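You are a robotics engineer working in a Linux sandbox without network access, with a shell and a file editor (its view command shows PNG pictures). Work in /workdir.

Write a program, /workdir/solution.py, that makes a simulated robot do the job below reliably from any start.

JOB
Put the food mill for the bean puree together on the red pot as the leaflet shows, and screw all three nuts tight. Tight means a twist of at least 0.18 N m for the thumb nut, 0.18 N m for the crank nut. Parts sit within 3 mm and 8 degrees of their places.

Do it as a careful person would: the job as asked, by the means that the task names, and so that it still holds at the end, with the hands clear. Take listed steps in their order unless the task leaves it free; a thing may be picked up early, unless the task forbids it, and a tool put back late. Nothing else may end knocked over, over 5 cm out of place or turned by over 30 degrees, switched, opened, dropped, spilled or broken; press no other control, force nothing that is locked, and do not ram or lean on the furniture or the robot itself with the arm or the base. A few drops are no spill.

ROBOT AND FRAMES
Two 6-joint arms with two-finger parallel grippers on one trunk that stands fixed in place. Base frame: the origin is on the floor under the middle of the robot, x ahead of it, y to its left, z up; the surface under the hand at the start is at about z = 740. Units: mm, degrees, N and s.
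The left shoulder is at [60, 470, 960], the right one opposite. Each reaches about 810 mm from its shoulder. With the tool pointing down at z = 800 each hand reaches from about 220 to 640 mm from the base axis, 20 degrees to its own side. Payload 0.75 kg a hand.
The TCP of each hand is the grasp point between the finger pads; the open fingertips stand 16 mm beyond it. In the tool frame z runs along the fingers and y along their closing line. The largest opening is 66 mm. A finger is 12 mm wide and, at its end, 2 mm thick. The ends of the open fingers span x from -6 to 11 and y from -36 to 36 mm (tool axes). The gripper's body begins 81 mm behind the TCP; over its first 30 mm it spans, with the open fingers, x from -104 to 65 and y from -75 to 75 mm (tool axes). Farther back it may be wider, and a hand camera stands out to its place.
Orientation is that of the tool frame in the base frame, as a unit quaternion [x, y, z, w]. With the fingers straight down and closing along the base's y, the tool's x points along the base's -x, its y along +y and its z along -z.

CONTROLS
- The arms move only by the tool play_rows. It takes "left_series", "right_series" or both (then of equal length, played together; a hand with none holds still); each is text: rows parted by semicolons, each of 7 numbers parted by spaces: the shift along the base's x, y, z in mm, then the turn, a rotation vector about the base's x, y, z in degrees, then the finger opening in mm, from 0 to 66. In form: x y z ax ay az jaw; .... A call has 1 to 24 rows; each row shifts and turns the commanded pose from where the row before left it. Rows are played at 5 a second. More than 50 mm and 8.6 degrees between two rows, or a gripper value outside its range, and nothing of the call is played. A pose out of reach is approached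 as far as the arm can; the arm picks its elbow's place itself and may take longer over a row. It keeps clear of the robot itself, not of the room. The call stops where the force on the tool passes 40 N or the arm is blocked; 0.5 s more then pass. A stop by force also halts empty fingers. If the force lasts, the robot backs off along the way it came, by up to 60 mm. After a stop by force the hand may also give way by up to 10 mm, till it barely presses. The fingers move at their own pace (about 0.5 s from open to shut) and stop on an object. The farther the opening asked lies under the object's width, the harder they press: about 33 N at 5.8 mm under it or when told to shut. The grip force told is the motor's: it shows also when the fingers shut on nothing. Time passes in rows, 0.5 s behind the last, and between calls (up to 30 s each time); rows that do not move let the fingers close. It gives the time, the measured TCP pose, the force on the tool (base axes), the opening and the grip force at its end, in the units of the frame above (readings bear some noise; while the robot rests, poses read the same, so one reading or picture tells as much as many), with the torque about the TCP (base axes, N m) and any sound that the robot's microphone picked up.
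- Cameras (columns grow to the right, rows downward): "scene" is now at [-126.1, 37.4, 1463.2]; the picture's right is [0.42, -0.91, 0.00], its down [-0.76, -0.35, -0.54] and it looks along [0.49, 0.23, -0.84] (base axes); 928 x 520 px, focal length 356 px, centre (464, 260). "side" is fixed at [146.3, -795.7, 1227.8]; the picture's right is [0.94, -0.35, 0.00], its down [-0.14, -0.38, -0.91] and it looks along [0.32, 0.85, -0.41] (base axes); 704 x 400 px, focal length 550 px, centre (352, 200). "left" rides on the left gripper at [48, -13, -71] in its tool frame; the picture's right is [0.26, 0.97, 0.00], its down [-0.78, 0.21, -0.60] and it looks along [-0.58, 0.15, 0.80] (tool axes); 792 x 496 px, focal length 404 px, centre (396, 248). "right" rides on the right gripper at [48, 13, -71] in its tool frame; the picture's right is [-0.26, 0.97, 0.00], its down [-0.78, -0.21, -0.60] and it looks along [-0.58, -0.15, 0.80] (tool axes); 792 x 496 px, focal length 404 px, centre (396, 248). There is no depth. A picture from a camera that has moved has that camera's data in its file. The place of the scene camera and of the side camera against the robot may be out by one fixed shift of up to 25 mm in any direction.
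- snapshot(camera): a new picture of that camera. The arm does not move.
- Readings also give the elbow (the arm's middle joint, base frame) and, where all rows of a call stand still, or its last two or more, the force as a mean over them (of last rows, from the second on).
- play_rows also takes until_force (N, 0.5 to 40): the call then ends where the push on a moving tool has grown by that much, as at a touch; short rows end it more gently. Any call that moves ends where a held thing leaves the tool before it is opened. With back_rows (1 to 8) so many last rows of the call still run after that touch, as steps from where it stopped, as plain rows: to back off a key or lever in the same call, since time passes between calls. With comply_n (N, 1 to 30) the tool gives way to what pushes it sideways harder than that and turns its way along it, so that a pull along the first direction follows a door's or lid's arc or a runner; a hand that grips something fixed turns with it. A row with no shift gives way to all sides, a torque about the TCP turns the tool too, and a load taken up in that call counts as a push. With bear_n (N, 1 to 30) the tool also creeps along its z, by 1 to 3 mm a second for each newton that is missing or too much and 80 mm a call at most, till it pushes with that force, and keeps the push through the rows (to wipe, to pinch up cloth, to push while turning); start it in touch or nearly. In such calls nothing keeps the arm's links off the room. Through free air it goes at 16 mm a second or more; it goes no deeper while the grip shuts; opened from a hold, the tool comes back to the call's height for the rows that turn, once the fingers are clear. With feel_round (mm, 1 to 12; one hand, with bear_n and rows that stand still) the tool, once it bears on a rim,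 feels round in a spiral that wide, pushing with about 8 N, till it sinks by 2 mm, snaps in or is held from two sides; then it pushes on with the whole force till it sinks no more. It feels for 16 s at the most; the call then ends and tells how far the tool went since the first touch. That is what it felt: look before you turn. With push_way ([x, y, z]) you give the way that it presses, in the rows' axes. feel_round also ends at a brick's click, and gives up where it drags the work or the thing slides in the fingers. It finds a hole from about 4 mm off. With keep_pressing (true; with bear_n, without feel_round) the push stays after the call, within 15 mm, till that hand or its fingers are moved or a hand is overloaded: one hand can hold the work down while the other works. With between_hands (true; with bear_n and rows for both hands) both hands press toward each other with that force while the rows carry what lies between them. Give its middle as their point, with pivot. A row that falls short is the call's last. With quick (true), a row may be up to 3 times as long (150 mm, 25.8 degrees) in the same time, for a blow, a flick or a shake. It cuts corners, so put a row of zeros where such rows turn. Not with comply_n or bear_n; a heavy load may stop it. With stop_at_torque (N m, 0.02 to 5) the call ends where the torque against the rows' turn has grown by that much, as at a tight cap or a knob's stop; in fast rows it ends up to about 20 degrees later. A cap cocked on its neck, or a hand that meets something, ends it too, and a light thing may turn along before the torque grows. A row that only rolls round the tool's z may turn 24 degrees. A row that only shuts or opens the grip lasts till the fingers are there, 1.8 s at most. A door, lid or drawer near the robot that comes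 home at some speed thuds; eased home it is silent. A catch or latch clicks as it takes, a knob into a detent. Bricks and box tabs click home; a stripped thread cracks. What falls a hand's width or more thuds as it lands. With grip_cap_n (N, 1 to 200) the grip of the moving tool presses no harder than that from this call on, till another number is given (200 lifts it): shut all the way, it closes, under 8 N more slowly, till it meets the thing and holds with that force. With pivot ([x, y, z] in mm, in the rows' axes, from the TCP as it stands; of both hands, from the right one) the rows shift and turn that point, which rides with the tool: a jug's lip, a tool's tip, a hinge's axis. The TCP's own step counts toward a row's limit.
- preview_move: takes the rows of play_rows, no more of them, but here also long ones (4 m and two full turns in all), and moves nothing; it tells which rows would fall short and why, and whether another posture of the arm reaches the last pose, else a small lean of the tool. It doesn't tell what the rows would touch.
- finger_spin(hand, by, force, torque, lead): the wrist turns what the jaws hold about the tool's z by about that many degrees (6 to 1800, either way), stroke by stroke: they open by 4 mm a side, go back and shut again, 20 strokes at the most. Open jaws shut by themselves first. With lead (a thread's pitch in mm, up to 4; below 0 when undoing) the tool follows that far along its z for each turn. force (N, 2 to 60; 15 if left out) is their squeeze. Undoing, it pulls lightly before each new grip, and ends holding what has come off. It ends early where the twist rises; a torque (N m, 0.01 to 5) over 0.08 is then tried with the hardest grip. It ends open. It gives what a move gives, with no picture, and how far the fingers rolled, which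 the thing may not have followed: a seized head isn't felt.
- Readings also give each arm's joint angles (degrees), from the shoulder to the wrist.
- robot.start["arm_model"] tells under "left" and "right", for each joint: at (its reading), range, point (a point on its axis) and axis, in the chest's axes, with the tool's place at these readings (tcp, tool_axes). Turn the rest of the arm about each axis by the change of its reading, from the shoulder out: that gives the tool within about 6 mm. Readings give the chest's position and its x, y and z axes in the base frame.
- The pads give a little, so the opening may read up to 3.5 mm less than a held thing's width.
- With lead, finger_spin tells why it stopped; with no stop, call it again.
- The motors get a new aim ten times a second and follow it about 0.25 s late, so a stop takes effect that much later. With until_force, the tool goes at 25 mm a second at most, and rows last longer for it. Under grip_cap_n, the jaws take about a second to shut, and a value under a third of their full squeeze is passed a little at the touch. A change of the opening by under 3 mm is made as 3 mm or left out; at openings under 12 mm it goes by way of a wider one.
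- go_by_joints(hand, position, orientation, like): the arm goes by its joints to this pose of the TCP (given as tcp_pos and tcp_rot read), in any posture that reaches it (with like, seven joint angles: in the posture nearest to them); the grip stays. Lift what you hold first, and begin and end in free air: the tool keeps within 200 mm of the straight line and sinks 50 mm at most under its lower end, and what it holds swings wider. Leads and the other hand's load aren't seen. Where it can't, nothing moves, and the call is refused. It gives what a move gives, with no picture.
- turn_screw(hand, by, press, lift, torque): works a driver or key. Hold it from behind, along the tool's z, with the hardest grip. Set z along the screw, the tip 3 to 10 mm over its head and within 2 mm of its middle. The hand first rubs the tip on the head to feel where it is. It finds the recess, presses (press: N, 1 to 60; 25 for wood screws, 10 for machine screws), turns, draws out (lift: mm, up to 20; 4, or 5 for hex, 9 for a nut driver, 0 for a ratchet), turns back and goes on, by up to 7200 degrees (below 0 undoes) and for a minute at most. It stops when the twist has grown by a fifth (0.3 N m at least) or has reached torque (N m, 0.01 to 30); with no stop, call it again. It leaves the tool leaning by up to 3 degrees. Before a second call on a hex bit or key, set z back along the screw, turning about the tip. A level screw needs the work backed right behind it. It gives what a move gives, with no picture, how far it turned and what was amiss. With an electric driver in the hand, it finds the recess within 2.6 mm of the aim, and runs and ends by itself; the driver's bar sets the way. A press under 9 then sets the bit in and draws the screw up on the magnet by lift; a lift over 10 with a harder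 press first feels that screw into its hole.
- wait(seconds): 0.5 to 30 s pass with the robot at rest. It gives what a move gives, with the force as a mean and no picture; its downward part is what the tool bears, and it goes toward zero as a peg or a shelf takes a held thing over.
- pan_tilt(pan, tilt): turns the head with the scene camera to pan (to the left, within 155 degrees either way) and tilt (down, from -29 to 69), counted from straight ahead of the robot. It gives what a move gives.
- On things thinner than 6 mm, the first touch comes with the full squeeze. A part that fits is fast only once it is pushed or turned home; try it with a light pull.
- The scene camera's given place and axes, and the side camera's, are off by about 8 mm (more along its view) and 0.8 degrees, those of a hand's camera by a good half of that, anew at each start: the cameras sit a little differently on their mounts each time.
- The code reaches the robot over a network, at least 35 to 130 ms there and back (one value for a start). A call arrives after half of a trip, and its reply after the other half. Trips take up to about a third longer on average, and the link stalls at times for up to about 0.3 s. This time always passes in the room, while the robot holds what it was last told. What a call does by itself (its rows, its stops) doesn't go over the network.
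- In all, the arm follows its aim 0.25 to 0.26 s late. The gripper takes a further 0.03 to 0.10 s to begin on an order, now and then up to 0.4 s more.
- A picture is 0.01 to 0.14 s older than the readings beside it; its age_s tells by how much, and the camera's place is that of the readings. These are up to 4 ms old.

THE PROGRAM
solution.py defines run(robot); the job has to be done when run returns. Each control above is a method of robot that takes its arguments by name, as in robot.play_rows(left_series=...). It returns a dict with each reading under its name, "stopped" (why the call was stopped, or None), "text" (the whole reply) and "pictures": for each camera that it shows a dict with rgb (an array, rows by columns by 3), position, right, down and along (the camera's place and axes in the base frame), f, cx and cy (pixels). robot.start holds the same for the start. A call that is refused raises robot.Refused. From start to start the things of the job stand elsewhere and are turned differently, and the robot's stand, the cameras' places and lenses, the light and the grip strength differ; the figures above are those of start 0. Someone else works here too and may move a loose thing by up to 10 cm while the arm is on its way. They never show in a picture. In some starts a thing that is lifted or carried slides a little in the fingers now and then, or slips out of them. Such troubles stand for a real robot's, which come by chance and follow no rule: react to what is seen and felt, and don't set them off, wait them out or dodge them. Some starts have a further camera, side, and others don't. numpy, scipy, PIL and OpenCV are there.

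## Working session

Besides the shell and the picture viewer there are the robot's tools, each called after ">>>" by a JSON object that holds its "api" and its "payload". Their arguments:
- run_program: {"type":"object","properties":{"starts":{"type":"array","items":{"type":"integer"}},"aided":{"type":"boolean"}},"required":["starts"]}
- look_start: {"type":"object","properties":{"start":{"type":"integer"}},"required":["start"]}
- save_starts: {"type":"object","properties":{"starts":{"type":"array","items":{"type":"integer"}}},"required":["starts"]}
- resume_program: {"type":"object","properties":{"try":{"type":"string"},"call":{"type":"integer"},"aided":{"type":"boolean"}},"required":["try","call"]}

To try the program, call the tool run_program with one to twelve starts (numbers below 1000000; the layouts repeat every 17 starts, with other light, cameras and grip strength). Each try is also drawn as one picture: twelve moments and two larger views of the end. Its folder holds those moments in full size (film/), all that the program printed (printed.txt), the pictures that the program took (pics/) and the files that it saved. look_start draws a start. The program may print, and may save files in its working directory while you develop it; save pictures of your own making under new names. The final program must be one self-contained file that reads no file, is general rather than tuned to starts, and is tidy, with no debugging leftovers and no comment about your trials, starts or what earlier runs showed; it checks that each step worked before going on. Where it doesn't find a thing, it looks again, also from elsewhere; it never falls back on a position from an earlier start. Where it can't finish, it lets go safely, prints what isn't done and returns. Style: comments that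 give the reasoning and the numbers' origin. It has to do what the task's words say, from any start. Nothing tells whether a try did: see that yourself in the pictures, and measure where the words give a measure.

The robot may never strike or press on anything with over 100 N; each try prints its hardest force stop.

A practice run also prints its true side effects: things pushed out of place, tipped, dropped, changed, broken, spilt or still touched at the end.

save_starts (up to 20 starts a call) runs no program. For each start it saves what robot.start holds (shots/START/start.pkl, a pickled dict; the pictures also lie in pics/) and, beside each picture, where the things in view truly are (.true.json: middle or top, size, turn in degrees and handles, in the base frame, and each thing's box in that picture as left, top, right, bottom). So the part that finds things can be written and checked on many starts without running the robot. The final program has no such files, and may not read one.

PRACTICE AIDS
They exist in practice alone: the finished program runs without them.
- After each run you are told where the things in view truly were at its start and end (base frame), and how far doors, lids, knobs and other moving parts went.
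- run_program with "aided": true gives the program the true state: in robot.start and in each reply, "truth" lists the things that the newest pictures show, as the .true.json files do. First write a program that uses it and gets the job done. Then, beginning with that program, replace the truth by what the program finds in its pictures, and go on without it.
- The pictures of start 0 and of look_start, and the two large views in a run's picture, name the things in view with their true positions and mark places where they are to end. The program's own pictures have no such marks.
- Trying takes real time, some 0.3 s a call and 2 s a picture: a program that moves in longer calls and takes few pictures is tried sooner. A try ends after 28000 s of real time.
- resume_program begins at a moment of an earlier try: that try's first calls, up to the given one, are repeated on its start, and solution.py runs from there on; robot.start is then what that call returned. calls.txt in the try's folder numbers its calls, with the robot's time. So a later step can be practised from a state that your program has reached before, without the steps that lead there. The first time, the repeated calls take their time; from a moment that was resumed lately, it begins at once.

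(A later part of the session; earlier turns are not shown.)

```bash
cd /workdir && ls runs/035_start83 && cat runs/035_start83/printed.txt && ls runs/035_start83/pics | wc -l && grep -n "is not seen lying" -B60 -A30 src/l_mill.py | head -260
```

```text
calls.txt
film
film.png
pics
printed.txt
solution.py
Trouble with the bridge bar: the bridge bar is not seen lying on its seat.
Trouble with the bridge bar: the bridge bar is not seen lying on its seat.
The mill is together, and its three nuts are tight.
424
92-        arm, seat, rest = self.left, self.approach(part, rolls), ON_THREAD.get(part, 0.)
93-        heights = [catch - 7 for catch in FITS[part][2] if catch - 7 >= rest + 3] + [rest - 3]
94-        for attempt in range(4):
95-            self.line_up(part, seat, PUSHED if attempt else None)
96-            for height in heights:
97-                if not self.push(part, seat, height):
98-                    break
99-            # The hand may have come down while the part slid up in the fingers.
100-            self.check_grip(arm, self.look(arm))
101-            offset = self.offset(part, seat)
102-            note('inserted', offset)
103-            if offset[2] < (SHOULDER if part is BAR else rest) + 3.5 and norm(offset[3:5]) < 3.5:
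104-                return offset[2]
105-        raise Trouble('the %s does not go on to its seat' % part.name)
106-
107-    def centre_shaft(self):
108-        """The paddle has more play in the bowl than in the bar, so the bar may come to rest on
109-        the shaft's shoulder. Lead the shaft round by its tip, and the bar drops."""
110-        arm, T = self.left, level(self.left.tool)
111-        tips = self.mill[1].place + UP * (SEAT[BAR] - BOWL_SEAT + SHOULDER + BAR.height + 4)
112-        T = shifted(T, tips - carried(T, (3, 0, FINGERTIP)))       # the middle of the fingertips
113-        arm.jaw = 30.
114-        arm.glide(T, PAD)
115-        arm.settle(T, PAD, within=1., tries=3)
116-        arm.grip(0)
117-        note('shaft', arm.width)
118-        for radius in (1.5, 3.):
119-            self.stir(T, radius)
120-        arm.relax()
121-        self.withdraw(arm, 30)
122-
123-    def admit(self, thing):
124-        """Count the thing as part of the mill if a look from above shows it on its seat. The
125-        limits are the job's 3 mm with 1 mm for measuring, and half of its 8 degrees. A nut on
126-        its stud can't be far off, so it is given twice as much."""
127-        part, seat = thing.part, self.next_seat(thing.part)
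128-        D, view = inv(self.on_carrier(part, seat)) @ thing.T, self.view_mill()
129-        seat, rest = self.on_carrier(part, seat), ON_THREAD.get(part, 0)
130-        self.world.assume(thing, seat @ upright(UP * np.clip(D[2, 3], 0, rest), yaw_of(D)), SEATED)
131-        if not self.confirm(view, thing, ASKEW):
132-            note('not seen on its seat', part.name)
133-            return False
134-        D = inv(self.on_carrier(part, self.next_seat(part))) @ thing.T
135-        note('placed', part.name, D[:3, 3], lean_of(D), wrap(yaw_of(D), part.period or 1e-3))
136-        if (max(norm(D[:2, 3]), lean_of(D)) > (8 if rest else 4) or D[2, 3] > rest + 4
137-                or abs(wrap(yaw_of(D), part.period or 1e-3)) > 8):
138-            return False
139-        thing.rise = None if rest else SEAT[part]
140-        self.mill.append(thing)
141-        if part is BAR:                         # it hides the handles, and shows the yaw for them
142-            self.mill[1].shape, thing.shape = BRIDGED_BOWL, Shape(1.)
143-        return True
144-
145-    def put_on(self, part):
146-        height = self.insert(part)
147-        self.left.relax()
148-        thing = self.let_go(self.left, SEATED, None)
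149-        if height > SHOULDER / 2:
150-            self.centre_shaft()
151-        if not self.admit(thing):
152:            raise Trouble('the %s is not seen lying on its seat' % part.name)
```

View /workdir/runs/035_start83/film.png

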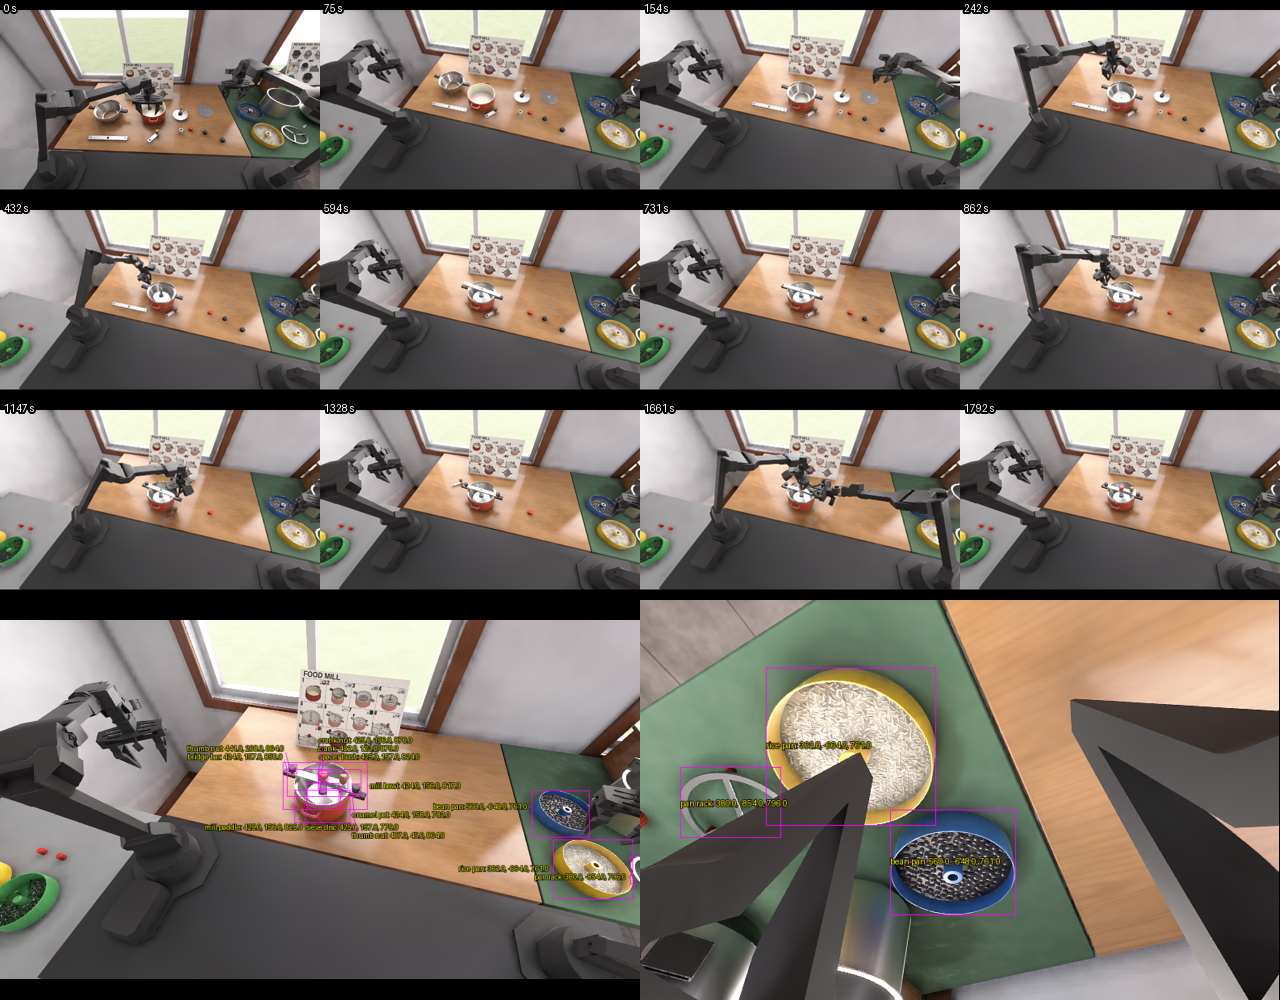

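```bash
cd /workdir && awk '{print}' runs/035_start83/calls.txt | sed -n 1,3p | cut -c1-200; grep -n "" runs/035_start83/calls.txt | awk -F: '$1>=255 && $1<=460' | cut -c1-110 | grep -v "play_rows" | head -120; ls runs/035_start83/pics | sed -n 1,6p
```

```text
1 5.1 s play_rows
2 7.9 s play_rows
3 9.1 s pan_tilt
265:265 572.8 s snapshot
271:271 582.2 s snapshot
273:273 587.9 s snapshot
275:275 593.8 s snapshot
277:277 599.6 s snapshot
279:279 602.6 s snapshot
282:282 606.7 s snapshot
288:288 615.2 s snapshot
290:290 617.6 s snapshot
292:292 619.9 s snapshot
296:296 625.4 s snapshot
301:301 638.2 s snapshot
313:313 659.0 s snapshot
319:319 668.4 s snapshot
321:321 674.2 s snapshot
323:323 680.0 s snapshot
325:325 685.7 s snapshot
327:327 688.7 s snapshot
330:330 692.8 s snapshot
334:334 698.0 s snapshot
336:336 700.4 s snapshot
338:338 702.7 s snapshot
341:341 706.6 s snapshot
348:348 719.3 s snapshot
353:353 725.5 s snapshot
355:355 731.5 s snapshot
357:357 736.1 s snapshot
360:360 741.8 s snapshot
363:363 746.1 s snapshot
367:367 752.1 s snapshot
370:370 758.3 s snapshot
376:376 771.0 s snapshot
379:379 778.0 s snapshot
382:382 783.2 s snapshot
386:386 788.9 s snapshot
392:392 798.5 s snapshot
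394:394 803.3 s snapshot
396:396 805.7 s snapshot
400:400 811.5 s snapshot
405:405 819.2 s snapshot
413:413 831.2 s snapshot
423:423 851.3 s snapshot
432:432 869.4 s snapshot
441:441 889.6 s snapshot
450:450 910.0 s snapshot
458:458 929.5 s snapshot
000_left.json
000_left.png
000_right.json
000_right.png
000_scene.json
000_scene.png
```

```bash
cd /workdir && sed -n 1,200p src/l_mill.py
```

```text
# ----------------------------------------------------------------------------------------
# Laying the parts on their seats.
# ----------------------------------------------------------------------------------------

# For each part: what centres it, the height above its seat where it is clear of everything
# below, and the heights where it can catch on an edge. All follow from the parts' sizes.
FITS = {BOWL: (POT, 59, [12]), SIEVE: (BOWL, 98, [8]), PADDLE: (SIEVE, 95, [15.8]),
        BUSH: (PADDLE, 75, [61, 52.5]), BAR: (BOWL, 33, [22, 10]),
        THUMB_NUT: (BOWL, 23, [12]), CRANK: (PADDLE, 22, [15, 7.5]),
        CRANK_NUT: (PADDLE, 38, [12.5])}
SHOULDER = FITS[BAR][2][1]                      # where the shaft's square ends
ON_THREAD = {THUMB_NUT: 6.3, CRANK_NUT: 6.3}    # how high a nut rests before it is turned
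SWIVEL = {BAR: .3, CRANK: 2.}   # degrees of turning to and fro for each mm of rubbing round


class Assembly(Fetching):
    def next_seat(self, part):
        """The pose that the part is to take, in the frame of the part that centres it."""
        rise = UP * (SEAT[part] - SEAT.get(FITS[part][0], 0))
        if part is THUMB_NUT:
            taken = [inv(self.in_mill(BOWL)[0].T) @ nut.T for nut in self.in_mill(THUMB_NUT)]
            return pose(rise + (-STUD if taken and taken[0][0, 3] > 0 else STUD, 0, 0))
        if part is PADDLE:
            along = crank_side(self.world, self.in_mill(BOWL)[0].T)
            return upright(rise, along - yaw_of(self.in_mill(SIEVE)[0].T))
        return pose(rise)

    def on_carrier(self, part, seat):
        return self.in_mill(FITS[part][0])[0].T @ seat

    def goal(self, part, seat, height):
        """The tool's pose that holds the part so high above its seat."""
        return self.on_carrier(part, seat) @ pose(UP * height) @ inv(self.held['left'].T)

    def offset(self, part, seat):
        """Where the held part is in the frame of its seat."""
        return change_between(self.on_carrier(part, seat), self.left.tool @ self.held['left'].T)

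    def approach(self, part, rolls):
        """Bring the held part to just above its close fit, and tell the seat."""
        arm, held, clear = self.left, self.held['left'], FITS[part][1]
        _, T = best_turn(self.room(), part, self.on_carrier(part, self.next_seat(part)), held.T,
                         arm.width + 14, rolls)
        seat = inv(self.on_carrier(part, np.eye(4))) @ T
        # From a little behind, the camera sees past the held part to its seat.
        behind = self.goal(part, seat, clear + 20) @ pose((12 + min(part.bodies[0, 3], 60), 0, 0))
        self.travel(arm, self.overhead(arm, behind), speed=30.)
        self.sight(PUSHED if part is BOWL else None)
        arm.glide(within_reach(arm.chain, self.goal(part, seat, clear + 12)), held.place, speed=12.)
        self.sight()
        arm.settle(within_reach(arm.chain, self.goal(part, seat, clear + 12)), held.place, 1.5, 2)
        return seat

    def sight(self, sigma=None):
        """One picture shows both the held part and the mill, whatever the arm's errors are."""
        view = self.look(self.left)
        self.check_grip(self.left, view)
        self.measure_mill(view, sigma)

    def line_up(self, part, seat, sigma):
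        arm, held, height = self.left, self.held['left'], FITS[part][2][0] + 5
        arm.glide(self.goal(part, seat, height), held.place, speed=8.)
        self.sight(sigma)
        arm.settle(self.goal(part, seat, height), held.place, within=0.7, tries=3)
        note('lined up', self.offset(part, seat))

    def push(self, part, seat, height):
        """Aim the part at that height, and tell whether it gets within 3.5 mm of it or of where
        it rests. If it is caught, rub it round; the arm then presses with about 2 N a mm."""
        held, low_enough = self.held['left'], max(height, ON_THREAD.get(part, 0)) + 3.5
        self.left.glide(self.goal(part, seat, height), held.place, speed=2.5, touching=True)
        for radius in (2., 3.5):
            note('pushed to', height, self.offset(part, seat))
            if self.offset(part, seat)[2] > low_enough:
                self.stir(self.goal(part, seat, height), radius, SWIVEL.get(part, 0), held.place)
        return self.offset(part, seat)[2] < low_enough

    def stir(self, T, radius, swivel=0., pivot=PAD):
        """Circle outward from the tool's pose T, go on round, and come back to the middle."""
        path = []
        for i, size in enumerate(radius * np.minimum(np.r_[1:13, 0] / 4, 1)):
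            turned = T @ upright(pivot, size * swivel * np.sin(0.8 * i)) @ pose(-pivot)
            path.append(self.world.joints_for('left', shifted(turned, size * heading(60 * i))))
        self.left.follow(path, 2, touching=True)

    def insert(self, part, rolls=(-180, 180)):
        """Fetch the part and lower it on to its seat, or a nut on to its thread. Tells how high
        it has stayed."""
        self.fetch(part, self.on_carrier(part, self.next_seat(part)))
        arm, seat, rest = self.left, self.approach(part, rolls), ON_THREAD.get(part, 0.)
        heights = [catch - 7 for catch in FITS[part][2] if catch - 7 >= rest + 3] + [rest - 3]
        for attempt in range(4):
            self.line_up(part, seat, PUSHED if attempt else None)
            for height in heights:
                if not self.push(part, seat, height):
                    break
            # The hand may have come down while the part slid up in the fingers.
            self.check_grip(arm, self.look(arm))
            offset = self.offset(part, seat)
            note('inserted', offset)
            if offset[2] < (SHOULDER if part is BAR else rest) + 3.5 and norm(offset[3:5]) < 3.5:
                return offset[2]
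        raise Trouble('the %s does not go on to its seat' % part.name)

    def centre_shaft(self):
        """The paddle has more play in the bowl than in the bar, so the bar may come to rest on
        the shaft's shoulder. Lead the shaft round by its tip, and the bar drops."""
        arm, T = self.left, level(self.left.tool)
        tips = self.mill[1].place + UP * (SEAT[BAR] - BOWL_SEAT + SHOULDER + BAR.height + 4)
        T = shifted(T, tips - carried(T, (3, 0, FINGERTIP)))       # the middle of the fingertips
        arm.jaw = 30.
        arm.glide(T, PAD)
        arm.settle(T, PAD, within=1., tries=3)
        arm.grip(0)
        note('shaft', arm.width)
        for radius in (1.5, 3.):
            self.stir(T, radius)
        arm.relax()
        self.withdraw(arm, 30)

    def admit(self, thing):
        """Count the thing as part of the mill if a look from above shows it on its seat. The
        limits are the job's 3 mm with 1 mm for measuring, and half of its 8 degrees. A nut on
        its stud can't be far off, so it is given twice as much."""
        part, seat = thing.part, self.next_seat(thing.part)
        D, view = inv(self.on_carrier(part, seat)) @ thing.T, self.view_mill()
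        seat, rest = self.on_carrier(part, seat), ON_THREAD.get(part, 0)
        self.world.assume(thing, seat @ upright(UP * np.clip(D[2, 3], 0, rest), yaw_of(D)), SEATED)
        if not self.confirm(view, thing, ASKEW):
            note('not seen on its seat', part.name)
            return False
        D = inv(self.on_carrier(part, self.next_seat(part))) @ thing.T
        note('placed', part.name, D[:3, 3], lean_of(D), wrap(yaw_of(D), part.period or 1e-3))
        if (max(norm(D[:2, 3]), lean_of(D)) > (8 if rest else 4) or D[2, 3] > rest + 4
                or abs(wrap(yaw_of(D), part.period or 1e-3)) > 8):
            return False
        thing.rise = None if rest else SEAT[part]
        self.mill.append(thing)
        if part is BAR:                         # it hides the handles, and shows the yaw for them
            self.mill[1].shape, thing.shape = BRIDGED_BOWL, Shape(1.)
        return True

    def put_on(self, part):
        height = self.insert(part)
        self.left.relax()
        thing = self.let_go(self.left, SEATED, None)
        if height > SHOULDER / 2:
            self.centre_shaft()
        if not self.admit(thing):
            raise Trouble('the %s is not seen lying on its seat' % part.name)
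```

```bash
cd /workdir && cat src/n_job.py; cat dev/mont.py
```

```text
# ----------------------------------------------------------------------------------------
# The job.
# ----------------------------------------------------------------------------------------

LEAFLET_ORDER = (POT, BOWL, SIEVE, PADDLE, BUSH, BAR, THUMB_NUT, THUMB_NUT, CRANK, CRANK_NUT)
MOST_TRIES = 6                                  # for one step


class Job(Screwing):
    finished = False

    def done(self):
        """How many of the leaflet's steps are done."""
        return sum(thing.part not in ON_THREAD or thing in self.tight for thing in self.mill)

    def true_up(self):
        """Screwing has shifted the parts within their play. It has also left the paddle 7.3
        degrees behind the crank, which is shared out between them. The second round checks."""
        for leeway in (1., 1.5):
            self.square_bowl(2 * leeway)
            self.square_crank(3.65, 2 * leeway)
            self.centre_bowl(leeway)
        self.finished = True

    def do_step(self, part):
        if self.done() == len(LEAFLET_ORDER):
            self.true_up()
        elif part is POT or work_cost(self.world, self.mill[0].T, -10) == np.inf:
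            self.place_pot()
        elif part is THUMB_NUT:
            self.screw_thumb_nut()
        elif part is CRANK_NUT:
            self.screw_crank_nut()
        else:
            if part is CRANK:
                self.square_bowl(3.)
            self.put_on(part)

    def free_hands(self):
        """Put back what is still held, and bring both hands clear of everything."""
        for arm in (self.left, self.right):
            arm.take_over(arm.play([np.zeros(6)] * 2))
            if self.held[arm.hand] and arm.width > 1.5:
                self.rise(arm)
                self.set_down(arm, self.taken_from, by_sight=False)
            self.held[arm.hand] = None
            if arm is self.right and self.fork is not None:
                self.release_crank()
            self.withdraw(arm, arm.jaw or arm.width + 18)
            self.park(arm)

    def take_stock(self, part):
        """After a mishap with this part, find out how things stand now."""
        if len(self.mill) > self.done() and self.turned < THREAD / 3:
            self.mill.pop()                     # the nut has to show that it is on its thread
        self.survey()
        if self.mill and part in self.missing():               # it may have slipped on to its seat
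            self.stand(part, self.on_carrier(part, self.next_seat(part)), SEATED, None)
        in_mill = [thing for thing in self.loose(part) if thing.rise is None]
        if in_mill:
            self.admit(in_mill[0])
        elif part is BOWL:                      # someone may have moved the empty pot
            self.mill = []
        elif self.mill:
            self.view_mill()

    def work(self):
        """Do step after step; after a mishap, take stock and try again."""
        mishaps, upset = [], False
        while not self.finished and mishaps.count(self.done()) < MOST_TRIES:
            step = self.done()
            part = LEAFLET_ORDER[min(step, len(LEAFLET_ORDER) - 1)]
            try:
                if upset:
                    self.free_hands()
                    self.take_stock(part)
                else:
                    self.do_step(part)
                upset = False
                checkpoint(self, '%d_%d' % (self.done() + self.finished, len(mishaps)))
            except (Trouble, self.robot.Refused) as trouble:
                note('TROUBLE', trouble)
                print('Trouble with the %s: %s.' % (part.name, trouble))
                mishaps.append(step)
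                self.suspects |= {part, *(held.part.proper for held in self.held.values() if held)}
                upset = True


def run(robot):
    job = Job(robot)
    job.work()
    try:
        job.free_hands()
    except (Trouble, robot.Refused) as trouble:
        print('The hands may not be clear: %s.' % trouble)
    if job.finished:
        print('The mill is together, and its three nuts are tight.')
    else:
        undone = [part.name for part in LEAFLET_ORDER[job.done():]]
        print('Not done: %s.' % ', '.join(undone + ['setting crank and bowl square']))
import sys
from PIL import Image, ImageDraw
# usage: mont.py out cols scale rot files...
out,cols,sc,rot=sys.argv[1],int(sys.argv[2]),float(sys.argv[3]),int(sys.argv[4])
ims=[]
for f in sys.argv[5:]:
    im=Image.open(f).convert('RGB')
    if rot: im=im.rotate(rot,expand=True)
    im=im.resize((int(im.width*sc),int(im.height*sc)),Image.LANCZOS)
    ImageDraw.Draw(im).text((3,3),f.split('/')[-1],fill=(255,0,255)); ims.append(im)
w=max(i.width for i in ims);h=max(i.height for i in ims)
W=Image.new('RGB',(w*cols,h*((len(ims)+cols-1)//cols)))
for i,im in enumerate(ims): W.paste(im,((i%cols)*w,(i//cols)*h))
W.save(out)
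```

```bash
cd /workdir && ls runs/035_start83/pics/*.png | xargs -n1 basename | tr '\n' ' '; grep -c snapshot runs/035_start83/calls.txt; grep snapshot runs/035_start83/calls.txt | awk '{print NR": "$1" "$2}' | sed -n 60,115p | tr '\n' ';'
```

```text
000_left.png 000_right.png 000_scene.png 000_side.png 005_scene.png 008_left.png 012_left.png 016_left.png 029_scene.png 031_left.png 034_scene.png 036_left.png 040_left.png 044_left.png 050_left.png 052_left.png 055_left.png 057_left.png 064_left.png 071_left.png 073_scene.png 075_right.png 079_right.png 082_right.png 089_right.png 093_right.png 100_scene.png 103_left.png 107_left.png 110_left.png 114_left.png 117_left.png 119_left.png 123_left.png 129_left.png 135_left.png 137_scene.png 139_right.png 142_right.png 147_right.png 153_right.png 157_right.png 164_scene.png 167_left.png 170_left.png 174_left.png 180_left.png 182_left.png 185_left.png 187_left.png 193_left.png 199_left.png 201_scene.png 205_left.png 209_left.png 212_left.png 216_left.png 219_left.png 226_scene.png 228_left.png 231_left.png 234_left.png 238_left.png 241_left.png 243_left.png 246_left.png 253_left.png 259_left.png 261_scene.png 263_left.png 266_left.png 269_left.png 273_left.png 277_left.png 279_left.png 282_left.png 287_left.png 301_left.png 307_scene.png 309_left.png 311_scene.png 313_left.png 315_left.png 318_left.png 324_left.png 326_left.png 328_left.png 333_left.png 338_left.png 351_left.png 357_scene.png 359_left.png 361_scene.png 363_left.png 365_left.png 368_left.png 372_left.png 374_left.png 376_left.png 379_left.png 387_left.png 392_left.png 394_scene.png 396_right.png 399_right.png 402_right.png 406_right.png 409_right.png 416_scene.png 419_left.png 422_left.png 426_left.png 432_left.png 434_left.png 436_left.png 440_left.png 446_left.png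 454_left.png 464_left.png 474_left.png 483_left.png 493_left.png 501_left.png 510_left.png 518_left.png 534_left.png 536_scene.png 538_right.png 541_right.png 545_right.png 550_right.png 553_right.png 559_scene.png 562_left.png 565_left.png 568_left.png 572_left.png 575_left.png 577_left.png 579_left.png 581_left.png 591_left.png 605_left.png 616_left.png 627_left.png 637_left.png 646_left.png 657_left.png 668_left.png 670_left.png 673_left.png 676_left.png 686_left.png 688_scene.png 691_left.png 694_left.png 697_left.png 703_left.png 706_left.png 713_scene.png 715_left.png 718_left.png 721_left.png 725_left.png 727_left.png 729_left.png 731_left.png 737_left.png 742_left.png 744_left.png 746_scene.png 748_right.png 751_right.png 754_right.png 758_right.png 761_right.png 767_scene.png 770_left.png 773_left.png 777_left.png 781_left.png 784_left.png 786_left.png 788_left.png 790_left.png 794_right.png 798_right.png 808_left.png 820_left.png 830_left.png 838_left.png 845_left.png 853_left.png 861_left.png 874_left.png 883_left.png 895_left.png 903_left.png 911_left.png 921_left.png 929_left.png 938_left.png 962_left.png 964_left.png 966_left.png 969_left.png 979_left.png 981_left.png 984_left.png 992_left.png 994_left.png 996_left.png 208
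60: 208 467.4;61: 210 469.7;62: 213 473.5;63: 220 488.6;64: 225 496.0;65: 227 503.0;66: 229 507.7;67: 232 513.5;68: 235 517.6;69: 239 523.6;70: 242 531.4;71: 244 533.8;72: 247 537.8;73: 252 550.7;74: 265 572.8;75: 271 582.2;76: 273 587.9;77: 275 593.8;78: 277 599.6;79: 279 602.6;80: 282 606.7;81: 288 615.2;82: 290 617.6;83: 292 619.9;84: 296 625.4;85: 301 638.2;86: 313 659.0;87: 319 668.4;88: 321 674.2;89: 323 680.0;90: 325 685.7;91: 327 688.7;92: 330 692.8;93: 334 698.0;94: 336 700.4;95: 338 702.7;96: 341 706.6;97: 348 719.3;98: 353 725.5;99: 355 731.5;100: 357 736.1;101: 360 741.8;102: 363 746.1;103: 367 752.1;104: 370 758.3;105: 376 771.0;106: 379 778.0;107: 382 783.2;108: 386 788.9;109: 392 798.5;110: 394 803.3;111: 396 805.7;112: 400 811.5;113: 405 819.2;114: 413 831.2;115: 423 851.3;
```

```bash
cd /workdir/runs/035_start83/pics && python ../../../dev/mont.py /tmp/m1.png 3 0.66 0 279_left.png 282_left.png 287_left.png 301_left.png 307_scene.png 309_left.png 333_left.png 338_left.png 351_left.png 379_left.png 387_left.png 392_left.png
```

```text
(no output)
```

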